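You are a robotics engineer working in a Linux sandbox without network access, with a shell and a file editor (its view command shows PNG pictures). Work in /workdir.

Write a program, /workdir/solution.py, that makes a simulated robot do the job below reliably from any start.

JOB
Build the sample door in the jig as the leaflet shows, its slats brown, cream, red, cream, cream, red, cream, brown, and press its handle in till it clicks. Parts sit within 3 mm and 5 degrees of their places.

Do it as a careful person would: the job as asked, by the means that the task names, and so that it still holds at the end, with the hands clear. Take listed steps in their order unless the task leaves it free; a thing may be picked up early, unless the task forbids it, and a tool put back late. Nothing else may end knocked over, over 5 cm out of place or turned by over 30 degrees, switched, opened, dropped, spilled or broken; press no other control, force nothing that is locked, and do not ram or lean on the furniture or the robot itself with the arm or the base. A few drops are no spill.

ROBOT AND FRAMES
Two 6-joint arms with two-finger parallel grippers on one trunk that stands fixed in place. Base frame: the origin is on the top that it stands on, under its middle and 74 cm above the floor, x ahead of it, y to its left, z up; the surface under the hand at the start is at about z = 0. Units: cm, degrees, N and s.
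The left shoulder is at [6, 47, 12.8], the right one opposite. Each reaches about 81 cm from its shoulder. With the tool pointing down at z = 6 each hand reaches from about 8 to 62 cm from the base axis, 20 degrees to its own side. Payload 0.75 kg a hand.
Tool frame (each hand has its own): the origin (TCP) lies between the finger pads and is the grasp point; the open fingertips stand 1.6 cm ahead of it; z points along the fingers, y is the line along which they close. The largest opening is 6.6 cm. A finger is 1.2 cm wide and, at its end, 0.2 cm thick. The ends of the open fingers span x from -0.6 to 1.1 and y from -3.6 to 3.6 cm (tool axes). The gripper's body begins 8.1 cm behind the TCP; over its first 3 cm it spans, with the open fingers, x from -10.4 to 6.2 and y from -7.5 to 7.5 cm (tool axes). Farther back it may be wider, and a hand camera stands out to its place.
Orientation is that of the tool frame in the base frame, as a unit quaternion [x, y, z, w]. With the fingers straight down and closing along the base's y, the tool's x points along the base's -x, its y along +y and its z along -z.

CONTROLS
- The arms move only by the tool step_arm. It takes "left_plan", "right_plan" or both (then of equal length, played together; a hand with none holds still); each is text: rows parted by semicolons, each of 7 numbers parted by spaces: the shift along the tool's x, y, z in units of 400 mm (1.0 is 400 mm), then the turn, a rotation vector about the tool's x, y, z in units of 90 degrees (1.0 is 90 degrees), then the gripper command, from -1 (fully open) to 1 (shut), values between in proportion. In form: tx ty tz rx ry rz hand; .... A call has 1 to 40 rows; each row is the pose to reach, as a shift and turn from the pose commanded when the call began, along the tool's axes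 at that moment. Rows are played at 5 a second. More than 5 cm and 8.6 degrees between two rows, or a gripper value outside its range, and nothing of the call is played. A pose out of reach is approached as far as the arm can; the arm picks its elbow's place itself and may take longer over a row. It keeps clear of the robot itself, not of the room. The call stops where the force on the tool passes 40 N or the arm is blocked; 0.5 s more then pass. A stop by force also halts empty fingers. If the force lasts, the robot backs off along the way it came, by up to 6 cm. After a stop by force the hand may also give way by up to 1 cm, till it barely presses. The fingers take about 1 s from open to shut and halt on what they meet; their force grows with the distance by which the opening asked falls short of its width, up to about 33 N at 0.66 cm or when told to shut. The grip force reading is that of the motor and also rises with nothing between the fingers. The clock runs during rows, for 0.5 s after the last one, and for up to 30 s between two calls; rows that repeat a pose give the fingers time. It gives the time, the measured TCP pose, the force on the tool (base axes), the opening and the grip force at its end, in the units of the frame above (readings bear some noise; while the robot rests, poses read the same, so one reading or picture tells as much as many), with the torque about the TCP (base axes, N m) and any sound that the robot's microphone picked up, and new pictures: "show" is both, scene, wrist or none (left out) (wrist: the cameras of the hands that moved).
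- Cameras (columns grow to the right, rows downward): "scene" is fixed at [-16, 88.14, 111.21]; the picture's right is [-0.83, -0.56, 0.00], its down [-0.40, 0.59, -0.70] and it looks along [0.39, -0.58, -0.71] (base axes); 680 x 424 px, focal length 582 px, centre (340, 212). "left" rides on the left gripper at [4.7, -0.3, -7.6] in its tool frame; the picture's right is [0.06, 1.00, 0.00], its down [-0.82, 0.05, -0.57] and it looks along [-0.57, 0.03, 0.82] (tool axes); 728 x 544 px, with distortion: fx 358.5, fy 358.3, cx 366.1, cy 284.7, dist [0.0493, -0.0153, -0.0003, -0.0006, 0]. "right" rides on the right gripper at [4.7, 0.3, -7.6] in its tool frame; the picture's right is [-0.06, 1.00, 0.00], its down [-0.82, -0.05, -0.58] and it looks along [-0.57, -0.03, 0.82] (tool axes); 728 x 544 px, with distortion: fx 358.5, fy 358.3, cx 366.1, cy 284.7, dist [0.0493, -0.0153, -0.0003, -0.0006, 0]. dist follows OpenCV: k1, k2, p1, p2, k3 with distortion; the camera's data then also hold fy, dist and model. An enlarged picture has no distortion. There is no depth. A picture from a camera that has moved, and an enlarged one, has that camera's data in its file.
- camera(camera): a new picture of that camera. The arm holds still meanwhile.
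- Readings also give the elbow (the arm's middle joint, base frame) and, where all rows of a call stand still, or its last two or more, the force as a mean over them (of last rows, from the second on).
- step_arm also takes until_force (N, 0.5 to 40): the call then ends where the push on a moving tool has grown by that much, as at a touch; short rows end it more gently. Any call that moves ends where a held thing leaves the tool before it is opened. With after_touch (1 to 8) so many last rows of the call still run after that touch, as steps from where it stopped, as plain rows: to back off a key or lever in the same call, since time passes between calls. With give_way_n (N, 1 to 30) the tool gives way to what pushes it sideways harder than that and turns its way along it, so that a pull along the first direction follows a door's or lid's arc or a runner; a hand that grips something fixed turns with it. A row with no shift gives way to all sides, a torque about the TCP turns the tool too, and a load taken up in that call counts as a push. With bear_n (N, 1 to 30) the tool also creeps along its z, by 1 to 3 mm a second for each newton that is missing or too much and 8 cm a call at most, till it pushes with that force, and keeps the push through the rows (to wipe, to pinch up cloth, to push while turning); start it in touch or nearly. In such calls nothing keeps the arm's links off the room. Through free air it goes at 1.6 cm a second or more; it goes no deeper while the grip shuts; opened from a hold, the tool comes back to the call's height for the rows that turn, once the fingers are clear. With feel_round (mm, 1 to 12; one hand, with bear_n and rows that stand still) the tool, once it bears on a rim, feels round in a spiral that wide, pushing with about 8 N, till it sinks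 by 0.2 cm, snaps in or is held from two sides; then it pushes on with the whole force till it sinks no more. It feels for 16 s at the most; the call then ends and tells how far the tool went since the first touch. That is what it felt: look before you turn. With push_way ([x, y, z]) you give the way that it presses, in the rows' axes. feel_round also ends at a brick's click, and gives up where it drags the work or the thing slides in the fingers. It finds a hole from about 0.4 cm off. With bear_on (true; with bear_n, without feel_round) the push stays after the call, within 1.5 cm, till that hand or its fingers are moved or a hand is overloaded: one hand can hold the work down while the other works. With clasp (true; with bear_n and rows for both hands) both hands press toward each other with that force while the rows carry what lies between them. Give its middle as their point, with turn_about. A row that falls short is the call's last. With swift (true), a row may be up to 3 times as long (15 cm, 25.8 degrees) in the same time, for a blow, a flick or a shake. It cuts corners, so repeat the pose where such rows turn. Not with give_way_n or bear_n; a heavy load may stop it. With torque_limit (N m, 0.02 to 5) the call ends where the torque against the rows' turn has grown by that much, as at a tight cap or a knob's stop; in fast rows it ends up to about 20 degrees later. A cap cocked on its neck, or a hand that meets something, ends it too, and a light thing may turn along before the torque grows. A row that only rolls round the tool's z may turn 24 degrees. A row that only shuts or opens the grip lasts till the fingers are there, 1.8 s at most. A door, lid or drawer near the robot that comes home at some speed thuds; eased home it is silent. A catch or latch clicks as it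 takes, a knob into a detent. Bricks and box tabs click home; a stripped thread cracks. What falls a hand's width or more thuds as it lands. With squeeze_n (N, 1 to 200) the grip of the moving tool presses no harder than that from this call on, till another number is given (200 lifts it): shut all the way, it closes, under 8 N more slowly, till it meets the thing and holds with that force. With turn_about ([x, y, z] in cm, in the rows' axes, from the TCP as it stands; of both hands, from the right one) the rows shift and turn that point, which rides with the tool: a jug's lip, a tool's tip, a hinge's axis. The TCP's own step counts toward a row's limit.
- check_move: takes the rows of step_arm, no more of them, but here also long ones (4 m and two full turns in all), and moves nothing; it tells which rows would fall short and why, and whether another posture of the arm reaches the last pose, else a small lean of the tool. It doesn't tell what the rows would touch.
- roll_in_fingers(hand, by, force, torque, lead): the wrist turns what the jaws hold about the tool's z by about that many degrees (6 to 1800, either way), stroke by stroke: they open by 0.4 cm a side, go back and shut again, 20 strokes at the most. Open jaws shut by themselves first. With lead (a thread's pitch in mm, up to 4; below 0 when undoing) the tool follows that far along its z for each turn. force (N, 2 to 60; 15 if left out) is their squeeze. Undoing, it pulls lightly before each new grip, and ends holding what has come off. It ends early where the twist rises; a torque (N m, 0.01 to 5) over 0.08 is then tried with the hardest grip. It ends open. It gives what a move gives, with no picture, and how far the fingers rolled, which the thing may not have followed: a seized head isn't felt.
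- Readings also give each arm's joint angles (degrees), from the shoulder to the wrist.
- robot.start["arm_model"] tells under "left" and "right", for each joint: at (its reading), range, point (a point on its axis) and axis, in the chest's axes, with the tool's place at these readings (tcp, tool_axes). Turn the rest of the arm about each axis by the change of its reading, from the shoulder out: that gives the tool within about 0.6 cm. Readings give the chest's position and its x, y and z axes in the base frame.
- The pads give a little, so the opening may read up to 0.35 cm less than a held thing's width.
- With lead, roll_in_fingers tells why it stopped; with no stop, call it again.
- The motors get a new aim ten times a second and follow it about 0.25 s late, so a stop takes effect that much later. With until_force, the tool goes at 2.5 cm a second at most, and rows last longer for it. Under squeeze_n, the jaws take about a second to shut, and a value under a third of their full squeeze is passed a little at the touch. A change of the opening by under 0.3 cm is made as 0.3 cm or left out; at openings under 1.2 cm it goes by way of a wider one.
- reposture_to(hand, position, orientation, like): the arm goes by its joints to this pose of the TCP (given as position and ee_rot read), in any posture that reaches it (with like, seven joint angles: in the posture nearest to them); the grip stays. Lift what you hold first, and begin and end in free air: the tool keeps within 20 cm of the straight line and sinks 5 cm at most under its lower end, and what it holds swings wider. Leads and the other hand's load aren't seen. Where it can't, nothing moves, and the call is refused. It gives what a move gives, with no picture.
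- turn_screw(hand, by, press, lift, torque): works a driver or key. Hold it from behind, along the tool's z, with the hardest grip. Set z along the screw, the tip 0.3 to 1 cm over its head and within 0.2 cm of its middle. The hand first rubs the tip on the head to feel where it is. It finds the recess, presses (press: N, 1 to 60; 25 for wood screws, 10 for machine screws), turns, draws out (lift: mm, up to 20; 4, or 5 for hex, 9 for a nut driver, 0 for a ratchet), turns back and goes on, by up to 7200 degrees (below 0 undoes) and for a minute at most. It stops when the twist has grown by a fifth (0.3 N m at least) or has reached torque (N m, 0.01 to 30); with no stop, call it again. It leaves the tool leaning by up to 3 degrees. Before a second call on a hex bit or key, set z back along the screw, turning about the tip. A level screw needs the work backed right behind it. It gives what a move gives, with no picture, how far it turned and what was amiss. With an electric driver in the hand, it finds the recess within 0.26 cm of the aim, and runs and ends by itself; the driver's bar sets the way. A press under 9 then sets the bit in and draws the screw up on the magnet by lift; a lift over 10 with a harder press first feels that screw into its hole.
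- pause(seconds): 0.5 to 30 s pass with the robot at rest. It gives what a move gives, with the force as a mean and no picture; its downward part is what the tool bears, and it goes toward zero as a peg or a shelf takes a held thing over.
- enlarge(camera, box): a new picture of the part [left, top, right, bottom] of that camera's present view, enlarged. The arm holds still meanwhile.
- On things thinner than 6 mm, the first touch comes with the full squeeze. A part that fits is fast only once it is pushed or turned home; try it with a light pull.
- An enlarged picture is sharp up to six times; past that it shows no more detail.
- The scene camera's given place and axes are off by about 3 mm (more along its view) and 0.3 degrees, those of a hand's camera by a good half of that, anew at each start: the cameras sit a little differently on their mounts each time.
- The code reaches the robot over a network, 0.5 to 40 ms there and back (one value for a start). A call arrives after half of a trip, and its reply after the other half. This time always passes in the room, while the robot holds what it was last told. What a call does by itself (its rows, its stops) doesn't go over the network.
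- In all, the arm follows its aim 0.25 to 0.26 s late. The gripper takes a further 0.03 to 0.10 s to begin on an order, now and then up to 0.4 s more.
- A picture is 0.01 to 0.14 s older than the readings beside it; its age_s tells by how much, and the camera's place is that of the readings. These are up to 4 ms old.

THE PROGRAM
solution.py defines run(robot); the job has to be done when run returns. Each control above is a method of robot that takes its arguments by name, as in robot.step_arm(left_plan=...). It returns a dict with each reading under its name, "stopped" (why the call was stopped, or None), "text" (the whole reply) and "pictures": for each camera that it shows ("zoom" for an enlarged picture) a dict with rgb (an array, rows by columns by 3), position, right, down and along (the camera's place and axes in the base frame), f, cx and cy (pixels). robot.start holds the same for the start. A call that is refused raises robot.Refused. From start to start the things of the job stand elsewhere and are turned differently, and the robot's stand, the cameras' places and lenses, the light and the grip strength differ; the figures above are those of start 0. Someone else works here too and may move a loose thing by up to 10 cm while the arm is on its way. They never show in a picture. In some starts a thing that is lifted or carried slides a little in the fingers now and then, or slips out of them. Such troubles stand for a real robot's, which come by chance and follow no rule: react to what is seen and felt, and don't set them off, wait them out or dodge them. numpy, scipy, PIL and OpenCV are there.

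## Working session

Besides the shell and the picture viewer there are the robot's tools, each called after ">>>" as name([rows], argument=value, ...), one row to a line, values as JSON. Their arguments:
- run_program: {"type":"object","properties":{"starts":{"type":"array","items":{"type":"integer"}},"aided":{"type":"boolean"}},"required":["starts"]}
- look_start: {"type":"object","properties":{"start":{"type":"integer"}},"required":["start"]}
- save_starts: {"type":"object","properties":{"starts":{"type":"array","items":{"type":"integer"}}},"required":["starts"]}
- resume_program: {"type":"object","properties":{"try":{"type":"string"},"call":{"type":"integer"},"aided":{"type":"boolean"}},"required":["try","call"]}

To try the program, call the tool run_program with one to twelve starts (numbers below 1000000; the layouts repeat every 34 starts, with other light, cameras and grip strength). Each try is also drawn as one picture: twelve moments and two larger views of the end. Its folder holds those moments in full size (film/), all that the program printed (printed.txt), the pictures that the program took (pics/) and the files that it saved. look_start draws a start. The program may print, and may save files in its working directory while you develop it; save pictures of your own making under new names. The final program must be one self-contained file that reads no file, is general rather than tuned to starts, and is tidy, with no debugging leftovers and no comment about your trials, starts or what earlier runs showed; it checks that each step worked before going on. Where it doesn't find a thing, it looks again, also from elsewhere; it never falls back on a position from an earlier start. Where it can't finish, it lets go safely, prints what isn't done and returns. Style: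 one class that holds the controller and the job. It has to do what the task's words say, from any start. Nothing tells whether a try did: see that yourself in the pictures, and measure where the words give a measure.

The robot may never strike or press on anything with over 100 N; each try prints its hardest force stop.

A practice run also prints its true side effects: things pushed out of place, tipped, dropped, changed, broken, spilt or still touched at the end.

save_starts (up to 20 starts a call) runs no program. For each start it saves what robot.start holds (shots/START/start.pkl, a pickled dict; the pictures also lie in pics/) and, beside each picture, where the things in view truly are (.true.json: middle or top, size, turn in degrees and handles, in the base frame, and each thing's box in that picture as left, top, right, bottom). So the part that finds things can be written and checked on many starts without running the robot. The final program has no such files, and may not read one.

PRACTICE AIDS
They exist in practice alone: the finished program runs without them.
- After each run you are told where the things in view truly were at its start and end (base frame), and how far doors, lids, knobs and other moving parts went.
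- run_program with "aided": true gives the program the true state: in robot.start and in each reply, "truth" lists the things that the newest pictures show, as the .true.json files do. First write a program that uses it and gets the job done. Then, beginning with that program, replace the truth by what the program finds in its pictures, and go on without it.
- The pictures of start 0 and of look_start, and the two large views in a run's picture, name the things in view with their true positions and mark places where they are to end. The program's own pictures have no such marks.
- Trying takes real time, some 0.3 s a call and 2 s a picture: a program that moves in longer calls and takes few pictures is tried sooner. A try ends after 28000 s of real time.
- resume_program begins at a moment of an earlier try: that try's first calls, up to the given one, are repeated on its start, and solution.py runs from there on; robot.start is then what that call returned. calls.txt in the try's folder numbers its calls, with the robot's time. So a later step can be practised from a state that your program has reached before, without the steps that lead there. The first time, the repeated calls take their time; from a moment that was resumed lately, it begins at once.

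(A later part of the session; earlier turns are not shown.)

```bash
cd /workdir; cat src/c_control.py
```

```text
# ---------------------------------------------------------------- the controller and the job

# What may be amiss in an arm, as standard deviations: its foot, its camera's mount, and for each joint an offset,
# a give under load and a wave. The first three numbers place both arms against the jig.
ARM_DOUBT = np.r_[0.25, 0.25, 0.2, 0.2, 0.2, 0.2, 0.17, 0.17, 0.2, 0.2, 0.2, 0.2,
                  1.5, 1.5, 1.5, 3, 3, 3, 0, 0.1, 0.1, 0.7, 0.7, 0.7, [0.25] * 12]
DOUBT = np.r_[2, 2, 4, ARM_DOUBT, ARM_DOUBT]
CAMERA_DOUBT = np.array([0.12, 0.12, 0.12, 0.15, 0.15, 0.15])
JOINT_WEIGHT = np.array([1.3, 1.2, 1.0, 0.5, 0.6, 0.35])
FRICTION, SAG = np.array([0.13, 0.6, 0.42, 0.17, 0.17, 0.15]), 0.14
BENCH = np.stack(np.meshgrid(np.arange(-6, 70, 3.0), np.arange(-60, 58, 3.0), 0, indexing="ij"), -1)[:, :, 0]
PARKED = {hand: np.array([0.0, -25, 105, 0, 100, 0]) for hand in HANDS}


class Setback(Exception):
    """A step didn't work out; the job goes on from what is then seen."""


class Stuck(Exception):
    """The job can't go on."""


class DoorBuilder:
    def __init__(self, robot):
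        self.robot, self.reading = robot, robot.start
        self.random = np.random.default_rng(1)
        self.errors, self.doubt = np.zeros(len(DOUBT)), np.diag(DOUBT ** 2)
        self.arms = {}
        for hand in HANDS:
            tool, lens = self.read_pose(hand), view_of(robot.start["pictures"][hand])
            self.arms[hand] = Record(aim=tool, adrift=True, goal=self.read_joints(hand), way=np.zeros(6),
                                     trim=np.zeros(6), opening=OPEN, held=None,
                                     mount=inverse(tool) @ lens.pose, lens=lens)
        self.jig, self.loose, self.built, self.confirmed, self.clicked = None, [], [], 0, False
        self.fixtures, self.unseen, self.disturbed = {}, np.ones(BENCH.shape[:2]), False

    # ------------------------------------------------------------ where the arms truly are

    def read_pose(self, hand):
        return frame(self.reading[hand + "_position"], Rotation.from_quat(self.reading[hand + "_ee_rot"]).as_matrix().T)

    def read_joints(self, hand):
        return joints_for(shoulder_of(hand), self.read_pose(hand))

    def width(self, hand):
        return self.reading[hand + "_grip_width"]

    def arm_errors(self, hand, errors=None):
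        errors = self.errors if errors is None else errors
        first = 3 + len(ARM_DOUBT) * HANDS.index(hand)
        return errors[..., first:first + len(ARM_DOUBT)].reshape(errors.shape[:-1] + (-1, 6)).swapaxes(0, -2)

    def shoulder(self, hand, errors=None):
        x, y, angle = (self.errors if errors is None else errors)[..., :3].T
        common = shift(36 + x, y, 0) @ turn("z", angle) @ shift(-36, 0, 0)
        return common @ shoulder_of(hand) @ pose_of(self.arm_errors(hand, errors)[0])

    def bend(self, hand, read, errors=None):
        """By how much the joints truly differ from their readings."""
        offset, give, sine, cosine = self.arm_errors(hand, errors)[2:]
        return offset + give * gravity_load(read) + sine * np.sin(np.radians(read)) + cosine * np.cos(np.radians(read))

    def mount(self, hand, errors=None):
        return self.arms[hand].mount @ pose_of(self.arm_errors(hand, errors)[1])

    def camera_pose(self, hand, read, errors=None):
        joints = read + self.bend(hand, read, errors)
        return link_poses(self.shoulder(hand, errors), joints)[2] @ self.mount(hand, errors)

    def joints(self, hand):
        read = self.read_joints(hand)
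        return read + self.bend(hand, read)

    def tool(self, hand):
        return link_poses(self.shoulder(hand), self.joints(hand))[2]

    def solve(self, hand, tools):
        return joints_for(self.shoulder(hand), tools)

    def take_picture(self, hand, points=None):
        """A picture from a hand; with points, enlarged to just hold them."""
        if points is None:
            picture = self.robot.camera(camera=hand)["pictures"][hand]
        else:
            lens = self.arms[hand].lens
            pixels = project(lens, points, self.tool(hand) @ self.mount(hand)).clip(0, lens.size)
            half = lens.size * np.clip((np.ptp(pixels, axis=0) / lens.size).max() / 2, 0.12, 0.5)
            middle = ((pixels.min(0) + pixels.max(0)) / 2).clip(half, lens.size - half)
            window = np.rint(np.r_[middle - half, middle + half]).astype(int).tolist()
            picture = self.robot.enlarge(camera=hand, box=window)["pictures"]["zoom"]
        view = view_of(picture)
        view.hand, view.read = hand, joints_for(shoulder_of(hand), view.pose @ inverse(self.arms[hand].mount))
        view.pose = self.camera_pose(hand, view.read)
        view.screens = self.screens(hand, view.pose)
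        return view

    def screens(self, hand, camera):
        """The robot's own boxes, a little larger, as seen from a camera."""
        pad = np.array([[-1] * 3, [1] * 3])
        own, opening = self.arm_boxes(hand), self.width(hand) + (0.42 if self.arms[hand].held else 0)
        return ([(inverse(self.mount(hand)), finger_boxes(opening) + 0.06 * pad)]
                + [(inverse(camera) @ T, boxes + 0.2 * pad)
                   for T, boxes in own[:2] + self.arm_boxes(OTHER[hand]) + [(np.eye(4), FURNITURE)]])

    def camera_freedom(self, view, riders=()):
        """Puts a view where the arm's model has it, and gives the freedom that the model leaves it."""
        view.pose = self.camera_pose(view.hand, view.read)
        nudged = self.camera_pose(view.hand, view.read, self.errors + 0.01 * np.eye(len(DOUBT)))
        slope = step_of(inverse(view.pose) @ nudged).T / 0.01
        spread = slope @ self.doubt @ slope.T
        spread += np.diag(CAMERA_DOUBT ** 2 + 0.003 * np.diag(spread))
        free = freedom([view, *riders], view.pose, np.linalg.cholesky(spread))
        free.slope = slope
        return free

    def learn(self, free):
        """Improves the arm's model by what a fit has found out about its camera."""
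        spread = free.root @ free.root.T
        gain = self.doubt @ free.slope.T @ inverse(spread)
        self.errors = self.errors + gain @ free.step
        self.doubt = self.doubt - gain @ (spread - free.left) @ gain.T

    # ------------------------------------------------------------ keeping clear

    def arm_boxes(self, hand, joints=None, opening=None):
        upper, fore, tool = link_poses(self.shoulder(hand), self.joints(hand) if joints is None else joints)
        fingers = finger_boxes(self.width(hand) if opening is None else opening)
        return [(upper, UPPER_ARM_BOXES), (fore, FOREARM_BOXES), (tool, HAND_BOXES), (tool, fingers)]

    def things(self):
        return [self.jig, *self.fixtures.values(), *self.built, *self.loose]

    def room(self, without=()):
        """Everything that stands in the arms' way, as pairs of a pose and boxes."""
        pairs = [(np.eye(4), TABLE), (np.eye(4), FURNITURE)]
        leaflet = self.fixtures.get("leaflet")
        if leaflet:
            wall = box((leaflet.pose[0, 3] + 19, 150), 150, (0, 150))
            pairs += [(leaflet.pose, box(22, (0, 15), (0, 30))), (np.eye(4), wall)]
        else:
            pairs += [(np.eye(4), UNSEEN_BACK)]
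        pairs += [(self.jig.pose, JIG_HULL)] if self.jig else [(np.eye(4), box(70, 40, (0, 8)))]
        things = self.loose + self.built + [thing for thing in self.fixtures.values() if thing is not leaflet]
        return pairs + [(thing.pose, thing.shape.bounds) for thing in things if not among(thing, without)]

    def other_arm(self, hand):
        other = OTHER[hand]
        held = self.arms[other].held
        return self.arm_boxes(other) + ([(self.tool(other) @ held.grasp, held.shape.bounds)] if held else [])

    def gap_meter(self, hand, pairs, opening=None, held=None):
        """A function that gives, for rows of joint angles, how far the arm and its load stay from the boxes."""
        packed, shoulder = solids(pairs), self.shoulder(hand)
        tool = [ARM_SPHERES[2], finger_spheres(self.width(hand) if opening is None else opening)]
        if held is not None:
            load = spheres_in(held.shape.bounds[None])
            tool.append(np.c_[carry(held.grasp, load[:, :3]), load[:, 3]])
        spheres = ARM_SPHERES[:2] + [np.vstack(tool)]
        radii = np.concatenate([s[:, 3] for s in spheres])

        def gaps(joints):
            links = link_poses(shoulder, np.reshape(joints, (-1, 6)))
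            return gap_to(packed, np.concatenate([carry(T, s[:, :3]) for T, s in zip(links, spheres)], 1), radii)
        return gaps

    def find_path(self, hand, goal, tries=150):
        """Corners of a way in joint angles that keeps clear of everything, or None."""
        start = self.joints(hand)
        gaps = self.gap_meter(hand, self.room() + self.other_arm(hand), held=self.arms[hand].held)
        ends = np.array([start, goal])
        end_gaps = gaps(ends)

        def cost(a, b):
            return length((a - b) * JOINT_WEIGHT)

        def clear(a, b):
            rows = np.linspace(a, b, 2 + int(cost(a, b) / 2.5))
            need = np.minimum(3.0, (end_gaps - 0.15 + 0.12 * cost(rows[:, None], ends)).min(1))
            return all((gaps(rows[k::4]) >= need[k::4]).all() for k in range(min(4, len(rows))))

        if clear(start, goal):
            return [start, goal]
        trees, found = [[[start]], [[goal]]], []
        for attempt in range(tries):
            side = attempt % 2
            branch = trees[side][int(len(trees[side]) * self.random.random() ** 3)]
            node = branch[-1] + (ends[1 - side] - branch[-1]) * self.random.uniform(0, 0.6)
            node = np.clip(node + self.random.normal(0, 1, 6) * self.random.uniform(4, 20) / JOINT_WEIGHT
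                           - (0, 8, 0, 0, 0, 0), *JOINT_RANGE)
            if gaps(node)[0] < 3 or not clear(branch[-1], node):
                continue
            trees[side].append(branch + [node])
            for twig in sorted(trees[1 - side], key=lambda twig: cost(twig[-1], node) + 15 * len(twig))[:2]:
                if clear(node, twig[-1]):
                    found.append((branch + [node] + twig[::-1])[::1 - 2 * side])
                    break
            if len(found) >= 4:
                break
        if not found:
            return None
        way = min(found, key=lambda way: sum(cost(a, b) + 8 for a, b in itertools.pairwise(way)))
        for k in list(range(len(way) - 2, 0, -1)):
            if clear(way[k - 1], way[k + 1]):
                del way[k]
        for k, share in itertools.product(range(1, len(way) - 1), (0.5, 0.3)):
            node = way[k] + share * ((way[k - 1] + way[k + 1]) / 2 - way[k])
            if clear(way[k - 1], node) and clear(node, way[k + 1]):
                way[k] = node
        return way

    # ------------------------------------------------------------ moving

    def send(self, hand, aims, **options):
        """Plays these aims as rows, with more rows where they lie far apart. True if nothing cut it short."""
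        arm, rows = self.arms[hand], []
        for before, after in itertools.pairwise([arm.aim, *aims]):
            far, angle = apart(before, after)
            count = 1 + int(max(far / 4.8, angle / 8.2))
            rows += list(between(before, after, np.arange(1, count + 1) / count))
        while rows:
            steps = step_of(inverse(arm.aim) @ np.array(rows[:40]))
            count = np.argmax(np.r_[length(steps[:, 3:]), 180] > 150)
            numbers = np.c_[steps[:count] / ([40] * 3 + [90] * 3), np.full(count, 1 - 2 * arm.opening / OPEN)]
            plan = ";".join(" ".join(f"{number:.6f}" for number in row) for row in numbers)
            self.reading = self.robot.step_arm(**{hand + "_plan": plan}, **options)
            arm.aim, rows = rows[count - 1], rows[count:]
            self.clicked |= any(sound in str(self.reading.get("heard")) for sound in ("snap", "click"))
            if self.reading["stopped"] or "out of reach" in self.reading["text"]:
                arm.aim, arm.goal, arm.adrift = self.read_pose(hand), self.read_joints(hand), True
                return False
        return True

    def anchor(self, hand):
        """Gives the arm an aim that is known exactly, which it isn't at the start or after a stop."""
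        arm, aim = self.arms[hand], shift(0, 0, 0.5) @ self.read_pose(hand)
        try:
            self.reading = self.robot.reposture_to(hand=hand, position=aim[:3, 3].tolist(),
                                                   orientation=Rotation.from_matrix(aim[:3, :3]).as_quat().tolist(),
                                                   like=list(self.reading[hand + "_joint angles"]))
        except self.robot.Refused:
            return
        arm.aim, arm.goal, arm.adrift = aim, self.read_joints(hand), bool(self.reading["stopped"])

    def play(self, hand, joints, **options):
        """Takes the arm through rows of true joint angles, with its aim ahead by what friction and weight take."""
        arm = self.arms[hand]
        read = joints - self.bend(hand, joints - self.bend(hand, joints))
        aims = read + arm.trim - SAG * gravity_load(read)
        for row, aim in zip(read, aims):
            arm.way, arm.goal = np.clip(arm.way + (row - arm.goal) / 0.06, -1, 1), row
            aim += FRICTION * arm.way
        return self.send(hand, link_poses(shoulder_of(hand), aims)[2], **options)

    def glide(self, hand, tools, pace=1.5, **options):
        """Moves the tool on straight lines through these poses, by about pace cm a row."""
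        rows, here = [], link_poses(self.shoulder(hand), self.arms[hand].goal + self.bend(hand, self.arms[hand].goal))[2]
        for before, after in itertools.pairwise([here, *tools]):
            far, angle = apart(before, after)
            count = int(np.ceil(max(far, angle / 4, 0.01) / pace))
            rows += list(between(before, after, np.arange(1, count + 1) / count))
        joints = self.solve(hand, np.array(rows))
        if slack(joints).min() < -2.5:
            raise Setback(f"the {hand} arm can't follow this line")
        return self.play(hand, joints, **options)

    def settle(self, hand, tool, within=0.12, tries=5):
        """Nudges the joints till the tool is at this pose; the wrist moves in jerks, so the big joints make up for it."""
        arm = self.arms[hand]
        for _ in range(tries):
            now, wanted = self.tool(hand), tool.copy()
            far, angle = apart(now, tool)
            if far < within and angle < 0.55:
                return True
            if angle < 0.45:
                wanted[:3, :3] = now[:3, :3]
            error = np.clip(self.solve(hand, wanted) - self.joints(hand), -1.5, 1.5)
            error[3:] *= abs(error[3:]) > 0.17
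            way = np.where(abs(error) > 0.04, np.sign(error), arm.way)
            aim = joints_for(shoulder_of(hand), arm.aim) + error + 0.85 * FRICTION * (way - arm.way)
            arm.way, arm.goal = way, self.read_joints(hand) + error
            arm.trim = np.clip(aim - arm.goal + SAG * gravity_load(arm.goal) - FRICTION * way, -1.5, 1.5)
            if not self.play(hand, (arm.goal + self.bend(hand, arm.goal))[None]):
                return False
        return apart(self.tool(hand), tool)[0] < 2.5 * within

    def grip(self, hand, opening):
        arm = self.arms[hand]
        arm.opening = min(opening, OPEN)
        self.send(hand, [arm.aim])
        for _ in range(3):
            before = self.width(hand)
            if abs(before - arm.opening) < 0.2:
                break
            self.send(hand, [arm.aim])
            if abs(self.width(hand) - before) < 0.03:
                break

    def follow(self, hand, way):
        """Goes along the corners of a way, easing into and out of each."""
        if self.arms[hand].adrift:
            self.anchor(hand)
        rows = []
        for a, b in itertools.pairwise(way):
            fine = np.linspace(a, b, 30)
            far, angle = apart(*(link_poses(np.eye(4), part)[2] for part in (fine[:-1], fine[1:])))
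            effort = np.max([far / 4.2, angle / 7.6, np.full(29, abs(b - a).max() / 29 / 9)], 0) + 1e-6
            effort = np.r_[0, np.cumsum(effort)]
            strides = np.minimum(np.arange(1, np.ceil(effort[-1]) + 3), 2.5)
            strides = np.minimum(strides, strides[::-1])
            shares = np.interp(np.cumsum(strides) / strides.sum(), effort / effort[-1], np.linspace(0, 1, 30))
            rows += list(a + np.outer(shares, b - a))
        self.arms[hand].trim = np.zeros(6)
        if not self.play(hand, np.array(rows)):
            raise Setback(f"the {hand} arm was stopped on its way")

    def go(self, hand, goal):
        """Moves an arm to these joint angles, with the other arm out of the way if need be."""
        other = OTHER[hand]
        crowded = self.gap_meter(hand, self.other_arm(hand), held=self.arms[hand].held)(goal)[0] < 1
        way = None if crowded else self.find_path(hand, goal)
        if way is None and not self.arms[other].held:
            aside = self.find_path(other, PARKED[other], 400)
            if aside:
                self.follow(other, aside)
        way = way or self.find_path(hand, goal, 500)
        if way is None:
            raise Setback(f"no free way for the {hand} arm")
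        self.follow(hand, way)

    # ------------------------------------------------------------ looking

    def viewpoint(self, hand, points, toward, distance, leeway=15.0, avoid=(), without=()):
        """Joint angles at which a hand's camera sees the points, from about this direction and distance, or None."""
        count, middle = 1500, points.mean(0)
        back = unit(unit(np.array(toward, float)) + self.random.normal(0, np.radians(leeway), (count, 3)))
        far = distance * self.random.uniform(0.85, 1.3, count)
        right = unit(np.cross(back, self.random.normal(size=(count, 3))))
        cameras = shift(*(middle + back * far[:, None]).T)
        cameras[:, :3, :3] = np.stack([right, np.cross(right, back), -back], -1)
        cameras = cameras @ turn("x", -self.random.uniform(5, 28, count))
        mount = self.mount(hand)
        joints = self.solve(hand, cameras @ inverse(mount))
        cost = (np.degrees(np.arccos(np.clip(back @ unit(np.array(toward, float)), -1, 1))) / leeway
                + 3 * abs(far / distance - 1) + length((joints - self.joints(hand)) * JOINT_WEIGHT) / 60)
        lens = self.arms[hand].lens
        pixels = project(lens, points, cameras)
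        fingers = solids([(inverse(mount), finger_boxes(self.width(hand)))])
        chosen = np.nonzero(slack(joints) > 3)[0]
        local = carry(inverse(cameras[chosen]), points)
        seen = in_picture(lens, pixels[chosen], 15) & ~hidden(fingers, local.reshape(-1, 3), np.zeros(3)).reshape(local.shape[:2])
        cost[chosen] += 8 * (1 - seen.mean(1))
        gaps = self.gap_meter(hand, self.room() + list(avoid), held=self.arms[hand].held)
        blockers, best = solids(self.room(without)[1:] + list(avoid)), (np.inf, None)
        for k in chosen[np.argsort(cost[chosen])][:120]:
            if cost[k] < best[0] and gaps(joints[k])[0] > 2.5:
                best = min(best, (cost[k] + 8 * hidden(blockers, points, cameras[k, :3, 3]).mean(), k))
        if best[1] is None and leeway < 45:
            return self.viewpoint(hand, points, toward, 1.05 * distance, leeway + 12, avoid, without)
        return None if best[1] is None else joints[best[1]]

    def sight_jig(self, view):
        """Fits the jig in a view and learns from it where that arm truly is."""
        free = self.camera_freedom(view)
        fit_edges([view], [self.jig], self.things()[1:], [free])
        good = self.jig.shown > 50 and self.jig.found > 0.75
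        if good:
            self.learn(free)
        return good
```

```bash
cd /workdir; cat src/d_survey.py src/e_grasp.py
```

```text
    # ------------------------------------------------------------ finding things

    def look_from(self, hand, points, toward, distance, leeway=15.0, zoom=False, without=()):
        """Takes a hand's camera to where it sees the points and gives its view, or None where it can't get there."""
        joints = self.viewpoint(hand, points, toward, distance, leeway, without=without)
        if joints is None:
            return None
        if not self.arms[hand].held:
            self.arms[hand].opening = OPEN
        try:
            self.go(hand, joints)
        except Setback:
            return None
        return self.take_picture(hand, points if zoom else None)

    def find_jig(self):
        """Looks over the middle of the bench till the jig shows, then from many sides to learn how the arms truly stand."""
        views = []
        for attempt in range(16):
            hand = HANDS[attempt % 2]
            middle = np.array([34, 4 * SIDE[hand], 0]) + self.random.normal(0, attempt, 3) * (0.7, 1.5, 0)
            view = self.look_from(hand, middle + corners(box(9, 20, 0)), (-0.45, 0.3 * SIDE[hand], 1), 40)
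            if view is None:
                continue
            prepare_search(view, [])
            views.append(view)
            for jig in sorted(search(view, "jig", np.eye(4), self.random), key=lambda jig: -jig.rank)[:3]:
                self.jig = jig
                if jig.score > 0.4 and jig.share > 0.6 and self.sight_jig(view):
                    break
                self.jig = None
            if self.jig:
                break
        else:
            raise Setback("the jig isn't to be seen")
        self.jig.pose = self.jig.pose @ turn("z", 180 * (self.jig.pose[1, 0] < 0))
        points = carry(self.jig.pose, corners(box(12, 2, POCKET_TOP))[1::2])
        sides = [(-0.3, 0.5, 1), (-1, 0.5, 1), (0.2, 1, 1), (-0.5, 1, 0.5), (-1, 0.2, 0.5)]
        for hand in (hand, OTHER[hand]):
            good = 0
            for side in 3 * sides:
                view = self.look_from(hand, points, np.multiply(side, (1, SIDE[hand], 1)), 25, without=[self.jig])
                good += bool(view and self.sight_jig(view))
                if good == len(sides):
                    break
            if good < 3:
                raise Setback(f"the {hand} camera can't make out the jig")
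        self.jig.pose = shoulder_of(hand) @ pose_of(self.arm_errors(hand)[0]) @ inverse(self.shoulder(hand)) @ self.jig.pose
        self.errors[:3] = 0

    def find_leaflet(self):
        """Finds the leaflet, which stands within the arms' reach, and with it the wall behind."""
        for attempt in range(8):
            hand = HANDS[attempt % 4 == 3]
            middle = np.array([self.jig.pose[0, 3] + 18, 28 * SIDE[hand] + self.random.normal(0, 3 * attempt), 6])
            view = self.look_from(hand, middle + corners(box(4, 24, 6)), (-1, 0.1 * SIDE[hand], 0.9), 48)
            if view is None:
                continue
            prepare_search(view, [self.jig])
            for leaflet in sorted(search(view, "leaflet", RESTS["leaflet"][0], self.random), key=lambda s: -s.rank)[:4]:
                standing = freedom([leaflet], shift(*leaflet.pose[:3, 3]), [0.5, 1, 0, 0, 1, 2])
                fit_edges([view], [leaflet], [], [self.camera_freedom(view), standing])
                if leaflet.score > 0.35 and leaflet.share > 0.45 and leaflet.found > 0.5 and leaflet.pose[0, 1] > 0:
                    self.fixtures["leaflet"] = leaflet
                    return

    def missing(self):
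        """The kinds and stuffs of the parts that are neither built in, nor held, nor known on the bench."""
        held = [arm.held for arm in self.arms.values() if arm.held]
        return Counter(STEPS) - Counter((part.kind, part.stuff) for part in self.built + self.loose + held)

    def notice(self, view):
        """Brings what is known of the bench up to date with a view; once parts have been disturbed, they may lie on any side."""
        prepare_search(view, [thing for thing in self.things() if not among(thing, self.loose)])
        kinds = {kind for kind, _ in STEPS[len(self.built):]} | ({"stand"} - set(self.fixtures))
        sightings, kept = [sighting for kind in sorted(kinds) for rest in RESTS[kind][:1 + self.disturbed]
                           for sighting in search(view, kind, rest, self.random)], []
        for sighting in sorted(sightings, key=lambda sighting: -sighting.rank):
            if sighting.score > 0.5 and sighting.share > 0.45 and covered(view, sighting, kept) < 0.3:
                kept.append(sighting)
        for part in self.loose:
            place = shift(*part.pose[:2, 3], 0) @ turn("z", np.degrees(np.arctan2(*part.pose[1::-1, 0])))
            again = polish(view, part.kind, inverse(place) @ part.pose, place[None], self.random)[0]
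            if again.share > 0.75 and covered(view, part, [other for other in self.loose if other is not part]) < 0.2:
                part.rank = min(part.rank, again.rank + 0.2)
        self.loose = [part for part in self.loose if part.rank > 0.75]
        for sighting in kept:
            rivals = [part for part in self.loose if max(covered(view, sighting, [part]), covered(view, part, [sighting])) > 0.4]
            if sighting.kind == "stand":
                if sighting.rank > 1:
                    self.fixtures["stand"] = sighting
            elif sighting.rank > max([0.75] + [part.rank for part in rivals]):
                self.loose = [part for part in self.loose if not among(part, rivals)] + [sighting]
        near = length(BENCH - view.pose[:3, 3]) < 55
        self.unseen *= 1 - 0.85 * cv2.blur((look_up(view, BENCH)[1] & near).astype(float), (3, 3)) ** 2

    def search_bench(self, done, looks):
        """Looks where the bench has been seen least, till done() holds; tells whether it does."""
        for _ in range(looks):
            if done():
                break
            open_bench = gap_to(solids(self.room(self.loose)[1:]), BENCH[:, :, None] + (0, 0, 1), np.zeros(1)) > 0.5
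            wanted = cv2.GaussianBlur(self.unseen * open_bench, (0, 0), 2.5) * open_bench
            spot = BENCH[np.unravel_index(wanted.argmax(), wanted.shape)]
            hand = HANDS[int(spot[1] + self.random.normal(0, 4) < 0)]
            hand = OTHER[hand] if self.arms[hand].held else hand
            patch = length(BENCH - spot) < 13
            toward = unit(np.array([20, 25 * SIDE[hand], 70]) - spot)
            view = self.look_from(hand, BENCH[patch & open_bench][::2], toward, 35, without=self.loose)
            self.unseen[patch] *= 0.6
            if view:
                self.sight_jig(view)
                view.pose = self.camera_pose(hand, view.read)
                self.notice(view)
        return done()

    def inspect(self, part):
        """Looks at a part from its side, which also shows whether a groove lies there."""
        spot, points = part.pose[:3, 3], carry(part.pose, corners(part.shape.bounds))
        part.inspected, hand = True, HANDS[int(spot[1] < 0)]
        side = unit(np.cross(part.pose[:3, 0], [0, 0, 1]))
        side *= np.sign(side @ (shoulder_of(hand)[:3, 3] - spot))
        for hand, sign in itertools.product((hand, OTHER[hand]), (1, -1)):
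            view = self.look_from(hand, points, sign * side + (0, 0, 1.1), 28, 10, without=[part])
            if view is None:
                continue
            known, part.rank = list(self.loose), 0.76
            self.notice(view)
            fresh = [other for other in self.loose if not among(other, known) and length(other.pose[:3, 3] - spot) < 9]
            slant = abs(unit(view.pose[:3, 3] - spot) @ side)
            for other in fresh:
                other.inspected = other.share > 0.7 and (other.kind != "stile" or slant > 0.35)
            if not among(part, self.loose):
                break
        if not any(length(other.pose[:3, 3] - spot) < 9 and other.kind == part.kind for other in self.loose):
            self.forget(part, spot, 9)

    def survey(self):
        self.find_jig()
        self.find_leaflet()
        self.search_bench(lambda: not self.missing() and "stand" in self.fixtures, 24)

    # ------------------------------------------------------------ choosing grasps

    def seat_route(self, part, place):
        """Poses that the part passes on its way down to where it is let go, from where it hovers."""
        rise = {"stile": 7.5, "handle": 3.0}.get(part.kind, DOOR_TOP + 2 + part.shape.half[2] - place[2, 3])
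        rest = 0 if part.kind in ("stile", "handle") else 1.2
        return shift(0, 0, np.linspace(rise, rest, 2 + int((rise - rest) / 0.7))) @ place

    def retreat(self, part, tools):
        """Two poses by which the hand leaves a seated part; from a bar it goes square to the door, which keeps it level."""
        if part.kind in ("stile", "handle"):
            return [tools @ shift(0, 0, -3), tools @ shift(0, 0, -8)]
        normal = self.jig.pose[:3, 1]
        free = shift(*np.multiply.outer(normal, -3.5 * np.sign(tools[..., :3, 2] @ normal))) @ tools
        return [free, shift(0, 0, 1.8) @ free @ shift(0, 0, -4.5)]

    def seatings(self, hand, part, place, grasps):
        """For the grasps with which this hand can seat the part: cost, grasp and the place as the part is then turned."""
        poses, found = np.array([grasp.pose for grasp in grasps]), []
        for flip in part.shape.flips:
            route = self.seat_route(part, place @ flip)
            tools = route[:, None] @ poses
            joints = self.solve(hand, tools)
            room = slack(joints).min(0)
            local = (inverse(self.jig.pose) @ tools[0])[:, :3]
            fits = (room > 5) & (abs(np.diff(joints, axis=0)).max((0, 2)) < 6) & (local[:, 2, 2] < 0.25)
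            if part.kind not in ("stile", "handle"):
                fits &= abs(local[:, 2, 1]) > 0.9
            for k in np.nonzero(fits)[0]:
                grasp = grasps[k]
                off = abs((route[-1] @ grasp.pose)[2, 3] - 11) / 2.5 if part.kind == "stile" else abs(grasp.spot) / 1.5
                found.append(Record(cost=off + abs(grasp.lean) / 40 + 20 / room[k], hand=hand, grasp=grasp,
                                    place=place @ flip, route=route, joints=joints[:, k]))
        return sorted(found, key=lambda seating: seating.cost)

    def rows_clear(self, part, seating):
        """Checks a seating against the room; the lowest bars are let go where the hand would come too near the bench."""
        hand, grasp = seating.hand, seating.grasp
        meter = self.gap_meter(hand, self.room([part]), grasp.width)
        clear = meter(seating.joints) > 0.2
        if clear[0]:
            leaving = self.solve(hand, np.array(self.retreat(part, seating.route @ grasp.pose)))
            clear &= self.gap_meter(hand, self.room([part] + self.built), grasp.width)(seating.joints) > 0.7
        count = np.argmin(np.r_[clear, False])
        while count and (meter(leaving[:, count - 1]).min() < 0.5 or slack(leaving[:, count - 1]).min() < 0):
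            count -= 1
        if count == 0:
            return False
        height = seating.route[count - 1, 2, 3]
        fall = height - seating.route[-1, 2, 3]
        seating.route, seating.joints, seating.cost = seating.route[:count], seating.joints[:count], seating.cost + fall / 1.5
        balanced = abs(grasp.spot) < (0.7 if part.kind == "rail" else 1.6)
        return fall < 0.1 or (part.kind not in ("stile", "handle") and height < 13 and balanced)

    def good_seatings(self, hand, part, place, grasps, count=12):
        options = (seating for seating in self.seatings(hand, part, place, grasps) if self.rows_clear(part, seating))
        return sorted(itertools.islice(options, count), key=lambda seating: seating.cost)

    def pickings(self, hand, part, rolls=(0,), pairs=None):
        """The grasps with which this hand can take the part from the bench, best first.

        With a roll, the hand leans across the part, which then turns to suit the closing fingers.
        """
        options = [(grasp, roll) for grasp in grasps_for(part.kind) for roll in rolls
                   if (part.pose @ turn("x", 90 * grasp.side))[2, 2] > 0.8]
        if not options:
            return []
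        first, angles = options[0][0], np.array([roll for _, roll in options])
        rolled = first.middle @ turn("x", angles) @ inverse(first.middle)
        rises = shift(0, 0, 0.5 * (first.width + 1.1) * abs(np.sin(np.radians(angles))))
        tools = rises @ part.pose @ rolled @ np.array([grasp.pose for grasp, _ in options])
        back = np.array([0, 1.5, 4, 9])[:, None]
        joints = self.solve(hand, np.concatenate([tools @ shift(0, 0, -back), [shift(0, 0, 7) @ tools]]))
        room, found = slack(joints).min(0), []
        meters = {spare: self.gap_meter(hand, pairs or self.room([part])[1:], first.width + spare) for spare in (first.spare, 1.1)}
        high = (carry(tools, HAND_CORNERS)[..., 2].min(1) > 1.2) & (carry(tools, corners(finger_boxes(0)[0]))[..., 2].min(1) > -0.15)
        for k in np.nonzero(high & (room > 3) & (abs(np.diff(joints[:4], axis=0)).max((0, 2)) < 30))[0]:
            grasp, roll = options[k]
            gap, spare = max((min(gaps(joints[:, k]).min(), 0.8) + 0.2 * spare, spare) for spare, gaps in meters.items()
                             if spare == 1.1 or not roll)
            gap -= 0.2 * spare
            if gap > 0.1:
                cost = (abs(grasp.lean) / 25 + abs(roll) / 8 + 15 / room[k] + 0.5 / gap
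                        + length((joints[3, k] - PARKED[hand]) * JOINT_WEIGHT) / 150)
                found.append(Record(cost=cost, hand=hand, grasp=grasp, opening=grasp.width + spare, joints=joints[3, k],
                                    rolled=rolled[k], rise=rises[k]))
        return sorted(found, key=lambda picking: picking.cost)

    def hands_fit(self, first, second):
        """Whether two grasps leave room for each other as the second closes in and the first draws back."""
        spheres = np.vstack([ARM_SPHERES[2], finger_spheres(second.width + second.spare)])
        packed = solids([(first.pose, np.concatenate([HAND_BOXES, finger_boxes(first.width + 0.6 * first.spare)]))])
        poses = np.concatenate([second.pose @ shift(0, 0, -np.array([0, 2, 4.])),
                                first.pose @ shift(0, 0, np.array([2, 4.])) @ inverse(first.pose) @ second.pose])
        return gap_to(packed, carry(poses, spheres[:, :3]), spheres[:, 3]).min()

    def meeting(self, giver, part, first, second, onward):
        """Where in the air the part can pass between two grasps: the joints of both arms, the taker's drawn back."""
        taker, count = OTHER[giver], 6000
        poses = shift(*self.random.uniform((12, -28, 10), (42, 28, 32), (count, 3)).T)
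        poses[:, :3, :3] = Rotation.random(count, random_state=self.random).as_matrix()
        back = shift(0, 0, -np.array([0, 3.5, 7]))[:, None]
        give, take = self.solve(giver, poses @ first.pose @ back), self.solve(taker, poses @ second.pose @ back)
        room = np.minimum(slack(give).min(0), slack(take).min(0))
        smooth = np.maximum(abs(give[0] - give[2]), abs(take[0] - take[2])).max(1) < 35
        cost = (length((give[0] - self.joints(giver)) * JOINT_WEIGHT) + length((take[0] - onward) * JOINT_WEIGHT)
                + 300 / np.maximum(room, 1) + 2 * poses[:, 2, 3])
        held = Record(grasp=inverse(first.pose), shape=part.shape)
        giver_gaps = self.gap_meter(giver, self.room([part]), first.width + 0.6 * first.spare, held)
        taker_gaps = self.gap_meter(taker, self.room([part]), second.width + second.spare)
        chosen = np.nonzero((room > 6) & smooth)[0]
        for k in chosen[np.argsort(cost[chosen])][:150]:
            if giver_gaps(give[:, k]).min() > 3 and taker_gaps(take[:, k]).min() > 3:
                links = self.arm_boxes(giver, give[0, k])[:2]
                if self.gap_meter(taker, links)(take[:, k]).min() > 3:
                    return Record(give=give[0, k], take=take[2, k], pose=poses[k])
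        return None

    def plan_handover(self, giver, part, first, seatings):
        """The other hand's grasp and the meeting for the best of its seatings that can be reached, or None."""
        for seating in seatings:
            if self.hands_fit(first, seating.grasp) > 0.7:
                meeting = self.meeting(giver, part, first, seating.grasp, seating.joints[0])
                if meeting:
                    return seating.grasp, meeting
        return None

    def plan_pick(self, part, place, rolls):
        """The best grasp for taking the part: one that can seat it, or one from which the other hand can take it."""
        options = []
        for hand in HANDS:
            pickings = self.pickings(hand, part, rolls)
            if not pickings:
                continue
            for seating in self.good_seatings(hand, part, place, [picking.grasp for picking in pickings], 8):
                picking = next(picking for picking in pickings if picking.grasp is seating.grasp)
                options.append((picking.cost + seating.cost, picking, None))
            onward = self.good_seatings(OTHER[hand], part, place, grasps_for(part.kind), 40)
            for picking in pickings[:60]:
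                seating = next((s for s in onward if self.hands_fit(picking.grasp, s.grasp) > 0.9), None)
                if seating:
                    options.append((picking.cost + seating.cost + 3 + abs(picking.grasp.spot) / 4, picking, onward))
        for _, picking, onward in sorted(options, key=lambda option: option[0])[:12]:
            if onward is None or self.plan_handover(picking.hand, part, picking.grasp, onward):
                return picking
        return None

    def any_picking(self, part, pairs=None, rolls=(0, -15, 15, -28, 28)):
        """The best grasp for only moving a part, or None."""
        return min((picking for hand in HANDS for picking in self.pickings(hand, part, rolls, pairs)),
                   key=lambda picking: picking.cost + abs(picking.grasp.spot) / 3, default=None)
```

```bash
cd /workdir; cat src/f_take.py
```

```text
    # ------------------------------------------------------------ taking a part

    def holder(self):
        return next((hand for hand in HANDS if self.arms[hand].held), None)

    def holds(self, hand, grasp):
        return -0.45 < self.width(hand) - grasp.width < 0.45

    def forget(self, part, spot, spread):
        """Gives a part up as lost, to be looked for around this spot first."""
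        self.loose = [other for other in self.loose if other is not part]
        self.unseen = 0.04 + np.exp(-0.5 * (length(BENCH[..., :2] - spot[:2]) / spread) ** 2)
        self.disturbed = True

    def sight_loose(self, hand, part, leeway):
        """Looks at a part on the bench and puts it where this arm finds it. False if it isn't there."""
        view = self.take_picture(hand, carry(part.pose, corners(part.shape.bounds + [[-2], [2]])))
        others, fits = [other for other in self.things() if other is not part], []
        for tilt in (0.2, 4.0):
            free, seen = self.camera_freedom(view), Record(shape=part.shape, pose=part.pose)
            lying = freedom([seen], shift(*part.pose[:3, 3]), [leeway, leeway, 0.1 * tilt, tilt, tilt, 6 * leeway])
            fit_edges([view], [seen], others, [free, lying])
            pose = self.camera_pose(hand, view.read) @ inverse(view.pose) @ seen.pose
            fits.append((seen.found * (seen.shown >= 12) - 0.03 * tilt, tilt, pose))
            if fits[-1][0] > 0.85:
                break
        found, _, pose = max(fits)
        if found > 0.55:
            part.pose = pose
        return found > 0.55

    def pick(self, part, picking):
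        hand, grasp, arm = picking.hand, picking.grasp, self.arms[picking.hand]
        arm.opening = OPEN
        self.go(hand, picking.joints)
        for back, leeway in ((2.5, 0.6), (0, 0.15)):
            if not self.sight_loose(hand, part, leeway):
                self.forget(part, part.pose[:3, 3], 9)
                raise Setback(f"the {part.kind} isn't where it was")
            tool, arm.opening = picking.rise @ part.pose @ picking.rolled @ grasp.pose, picking.opening
            if self.gap_meter(hand, self.room([part])[1:], picking.opening)(self.solve(hand, tool)) < -0.1:
                raise Setback(f"the fingers have no room at the {part.kind}")
            aim = tool @ shift(0, 0, -back)
            if not self.glide(hand, [aim @ shift(0, 0, -2), aim], 1.5 if back else 0.7):
                raise Setback(f"the {hand} hand was stopped at the {part.kind}")
            self.settle(hand, aim, 0.13, 3)
        if not self.settle(hand, tool, 0.15, 3):
            part.inspected, part.rank = False, 0.8
            raise Setback(f"the {hand} hand doesn't get to the {part.kind}")
        self.grip(hand, 0)
        if not self.holds(hand, grasp):
            self.grip(hand, picking.opening)
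            self.forget(part, part.pose[:3, 3], 9)
            raise Setback(f"the {hand} hand has missed the {part.kind}")
        self.loose = [other for other in self.loose if other is not part]
        self.note_hold(hand, part, grasp, part.pose @ picking.rolled)
        self.glide(hand, [shift(0, 0, 1.5) @ tool, shift(0, 0, 7) @ tool], 1.2)
        self.check_hold(hand)

    def note_hold(self, hand, part, hold, pose):
        """Notes that a hand has shut on a part that was at this pose; the pads bring it square and into their middle.

        part.in_hand is how it lies in the hand; part.grasp also takes in what the arm's model is off by just now.
        """
        off = step_of(inverse(self.tool(hand)) @ pose @ hold.pose)
        part.grasp = part.in_hand = pose_of(off * (1, 0, 1, 0, 1, 0)) @ inverse(hold.pose)
        part.hold, self.arms[hand].held = hold, part

    def check_hold(self, hand):
        part = self.arms[hand].held
        if self.width(hand) < part.hold.width - 0.45:
            raise Setback(f"the {part.kind} has slipped out of the {hand} hand")

    def take(self, kind, stuff, place):
        """Picks up a part of this kind and stuff or, where the fingers can't get at one, a part that is in their way."""
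        def matches():
            return sorted((part for part in self.loose if (part.kind, part.stuff) == (kind, stuff)), key=lambda p: -p.rank)

        if not self.search_bench(matches, 16):
            raise Setback(f"no {stuff} {kind} is to be seen")
        for rolls, part in itertools.product(((0,), (-15, 15), (-28, 28)), matches()):
            if not part.inspected and (kind == "stile" or part.rank < 1.1):
                return self.inspect(part)
            picking = self.plan_pick(part, place, rolls)
            if picking:
                return self.pick(part, picking)
        for part in matches():
            near = sorted(self.loose, key=lambda other: length(other.pose[:3, 3] - part.pose[:3, 3]))
            for other in near[:5]:
                picking = self.any_picking(part, self.room([part, other])[1:]) and self.any_picking(other)
                if picking:
                    return self.pick(other, picking)
        for part in matches():
            part.inspected, part.rank = False, 0.8
        raise Setback(f"there is no grasp for the {stuff} {kind}")

    def make_room(self):
        """Picks up a part that the door would later put out of reach; False if there is none."""
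        pairs = self.room(self.loose)[1:] + [(self.jig.pose, DOOR_HULL)]
        for part in self.loose:
            if part.kind != "stile" and not self.any_picking(part, pairs, (0,)):
                if not part.inspected and part.rank < 1.1:
                    self.inspect(part)
                    return True
                picking = self.any_picking(part)
                if picking:
                    self.pick(part, picking)
                    return True
        return False

    def sight_held(self, hand, leeway, view=None, bodies=(), freedoms=()):
        """Fits the part in this hand in the hand's own view, and with other bodies in a view from the other hand.

        The part may have slid or pivoted between the pads. This gives its pose, or None if it isn't made out.
        """
        self.check_hold(hand)
        part, own = self.arms[hand].held, self.take_picture(hand)
        tool = self.camera_pose(hand, own.read) @ inverse(self.mount(hand))
        pads, views = shift(0.6, 0, 0.8), [own] if view is None else [own, view]
        others = [other for other in self.things() if not among(other, bodies)]
        starts, fits = [body.pose for body in bodies], []
        slips = [(2, 0), (-2, 0), (4, 0), (-4, 0)] + [(0, side * pivot) for pivot in (12, 24, 36, 48) for side in (1, -1)]
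        for number, (slide, pivot) in enumerate([(0, 0), (0, 0)] + slips):
            seen = Record(shape=part.shape, pose=tool @ pads @ turn("y", pivot) @ inverse(pads) @ part.in_hand @ shift(slide, 0, 0))
            for body, pose in zip(bodies, starts):
                body.pose = pose
            spread = np.r_[0.4, 0, 0.3, 0, 4, 0] * (1.8 if number else leeway) + (0, 0.05, 0, 1.2, 0, 0.6)
            cameras = [self.camera_freedom(own, [seen])] + [self.camera_freedom(other) for other in views[1:]]
            fit_edges(views, [seen, *bodies], others, [freedom([seen], tool @ pads, spread), *cameras, *freedoms])
            merit = (seen.found * seen.shown + 1) / (seen.shown + 2) - 0.04 * min(number, 2.5)
            fits.append(Record(merit=merit, pose=seen.pose, poses=[thing.pose for thing in (*views, *bodies)]))
            if max(fit.merit for fit in fits) > (0.8 if number else 0.85):
                break
        best = max(fits, key=lambda fit: fit.merit)
        made_out = best.merit > (0.72 if view is None else 0.64)
        for thing, pose in zip((*views, *bodies), best.poses) if made_out else zip(bodies, starts):
            thing.pose = pose
        if not made_out:
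            return None
        part.in_hand = self.mount(hand) @ inverse(own.pose) @ best.pose
        part.grasp = part.in_hand if view is None else inverse(tool) @ best.pose
        return best.pose

    def hand_over(self, giver, grasp, meeting):
        taker, part = OTHER[giver], self.arms[giver].held
        planned = part.in_hand
        self.go(giver, meeting.give)
        self.sight_held(giver, 1.0)
        far, angle = apart(planned, part.in_hand)
        if far > 1 or angle > 8:
            return
        self.arms[taker].opening = OPEN
        self.go(taker, meeting.take)
        for back, leeway in ((3.0, 1.0), (0, 0.4)):
            view = self.take_picture(taker)
            pose = self.sight_held(giver, leeway, view)
            if pose is None:
                raise Setback(f"the {part.kind} isn't made out in the {giver} hand")
            pose = self.camera_pose(taker, view.read) @ inverse(view.pose) @ pose
            if self.hands_fit(self.true_grasp(part), grasp) < 0.25:
                raise Setback(f"the {part.kind} has slid too far to be handed over like this")
            aim, self.arms[taker].opening = pose @ grasp.pose @ shift(0, 0, -back), grasp.width + grasp.spare
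            if not self.glide(taker, [aim @ shift(0, 0, -1.5), aim], 1.2):
                raise Setback(f"the {taker} hand was stopped at the {part.kind}")
        if not self.settle(taker, aim, 0.18):
            raise Setback(f"the {taker} hand doesn't get to the {part.kind}")
        self.check_hold(giver)
        self.grip(taker, 0)
        if not self.holds(taker, grasp):
            self.grip(taker, grasp.width + grasp.spare)
            raise Setback(f"the {taker} hand has missed the {part.kind}")
        opening, self.arms[giver].held = part.hold.width + 0.6 * part.hold.spare, None
        self.note_hold(taker, part, grasp, pose)
        self.grip(giver, opening)
        self.glide(giver, [self.tool(giver) @ shift(0, 0, -7)])
        self.arms[giver].opening = OPEN

    def true_grasp(self, part):
        """The grasp as the part now lies in the hand; its spot is where the fingertips reach farthest over the part."""
        pose, axes = inverse(part.in_hand), part.hold.middle @ turn("x", 90 * part.hold.side)
        tips = carry(inverse(axes) @ pose, [(0.1, 0, 1.6), (1.1, 0, 1.6)])
        spot = np.interp(tips[0, 2] - tips[1, 2], (-0.2, 0.2), tips[:, 0])
        return Record(**{**vars(part.hold), "pose": pose, "spot": spot})

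    def put_down(self, hand):
        """Lays the held part on a free spot of the bench, well within reach and away from the jig."""
        arm, count = self.arms[hand], 4000
        part = arm.held
        height = 0.67 if part.kind == "handle" and part.hold.side % 2 else part.shape.half[2 - part.hold.side % 2]
        x, y, heading = self.random.uniform((14, -44, 0), (48, 44, 360), (count, 3)).T
        poses = shift(x, y, height + 0.1) @ turn("z", heading) @ turn("x", -90 * part.hold.side)
        joints = self.solve(hand, shift(0, 0, np.array([0, 7]))[:, None] @ poses @ inverse(part.in_hand))
        chosen = np.nonzero(slack(joints).min(0) > 6)[0][:800]
        gaps = self.gap_meter(hand, self.room()[1:], part.hold.width + 2, part)(joints[0, chosen])
        from_jig = gap_to(solids([(self.jig.pose, JIG_HULL)]), poses[chosen, None, :3, 3], np.zeros(1), 14)
        reach = length(poses[chosen, :2, 3] - shoulder_of(hand)[:2, 3])
        merit = 2 * np.minimum(gaps, 2.5) + from_jig / 4 - abs(reach - 36) / 10
        if not len(chosen) or gaps[merit.argmax()] < 0.5:
            raise Setback(f"there is no free spot for the {part.kind}")
        best = chosen[merit.argmax()]
        self.go(hand, joints[1, best])
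        self.sight_held(hand, 1.0)
        self.glide(hand, [poses[best] @ inverse(part.in_hand)], 0.8)
        self.grip(hand, part.hold.width + 0.7 * part.hold.spare)
        part.pose, part.rank, part.inspected, arm.held = shift(0, 0, -0.1) @ poses[best], 1.2, True, None
        self.loose.append(part)
        self.glide(hand, [self.tool(hand) @ shift(0, 0, -7)])
```

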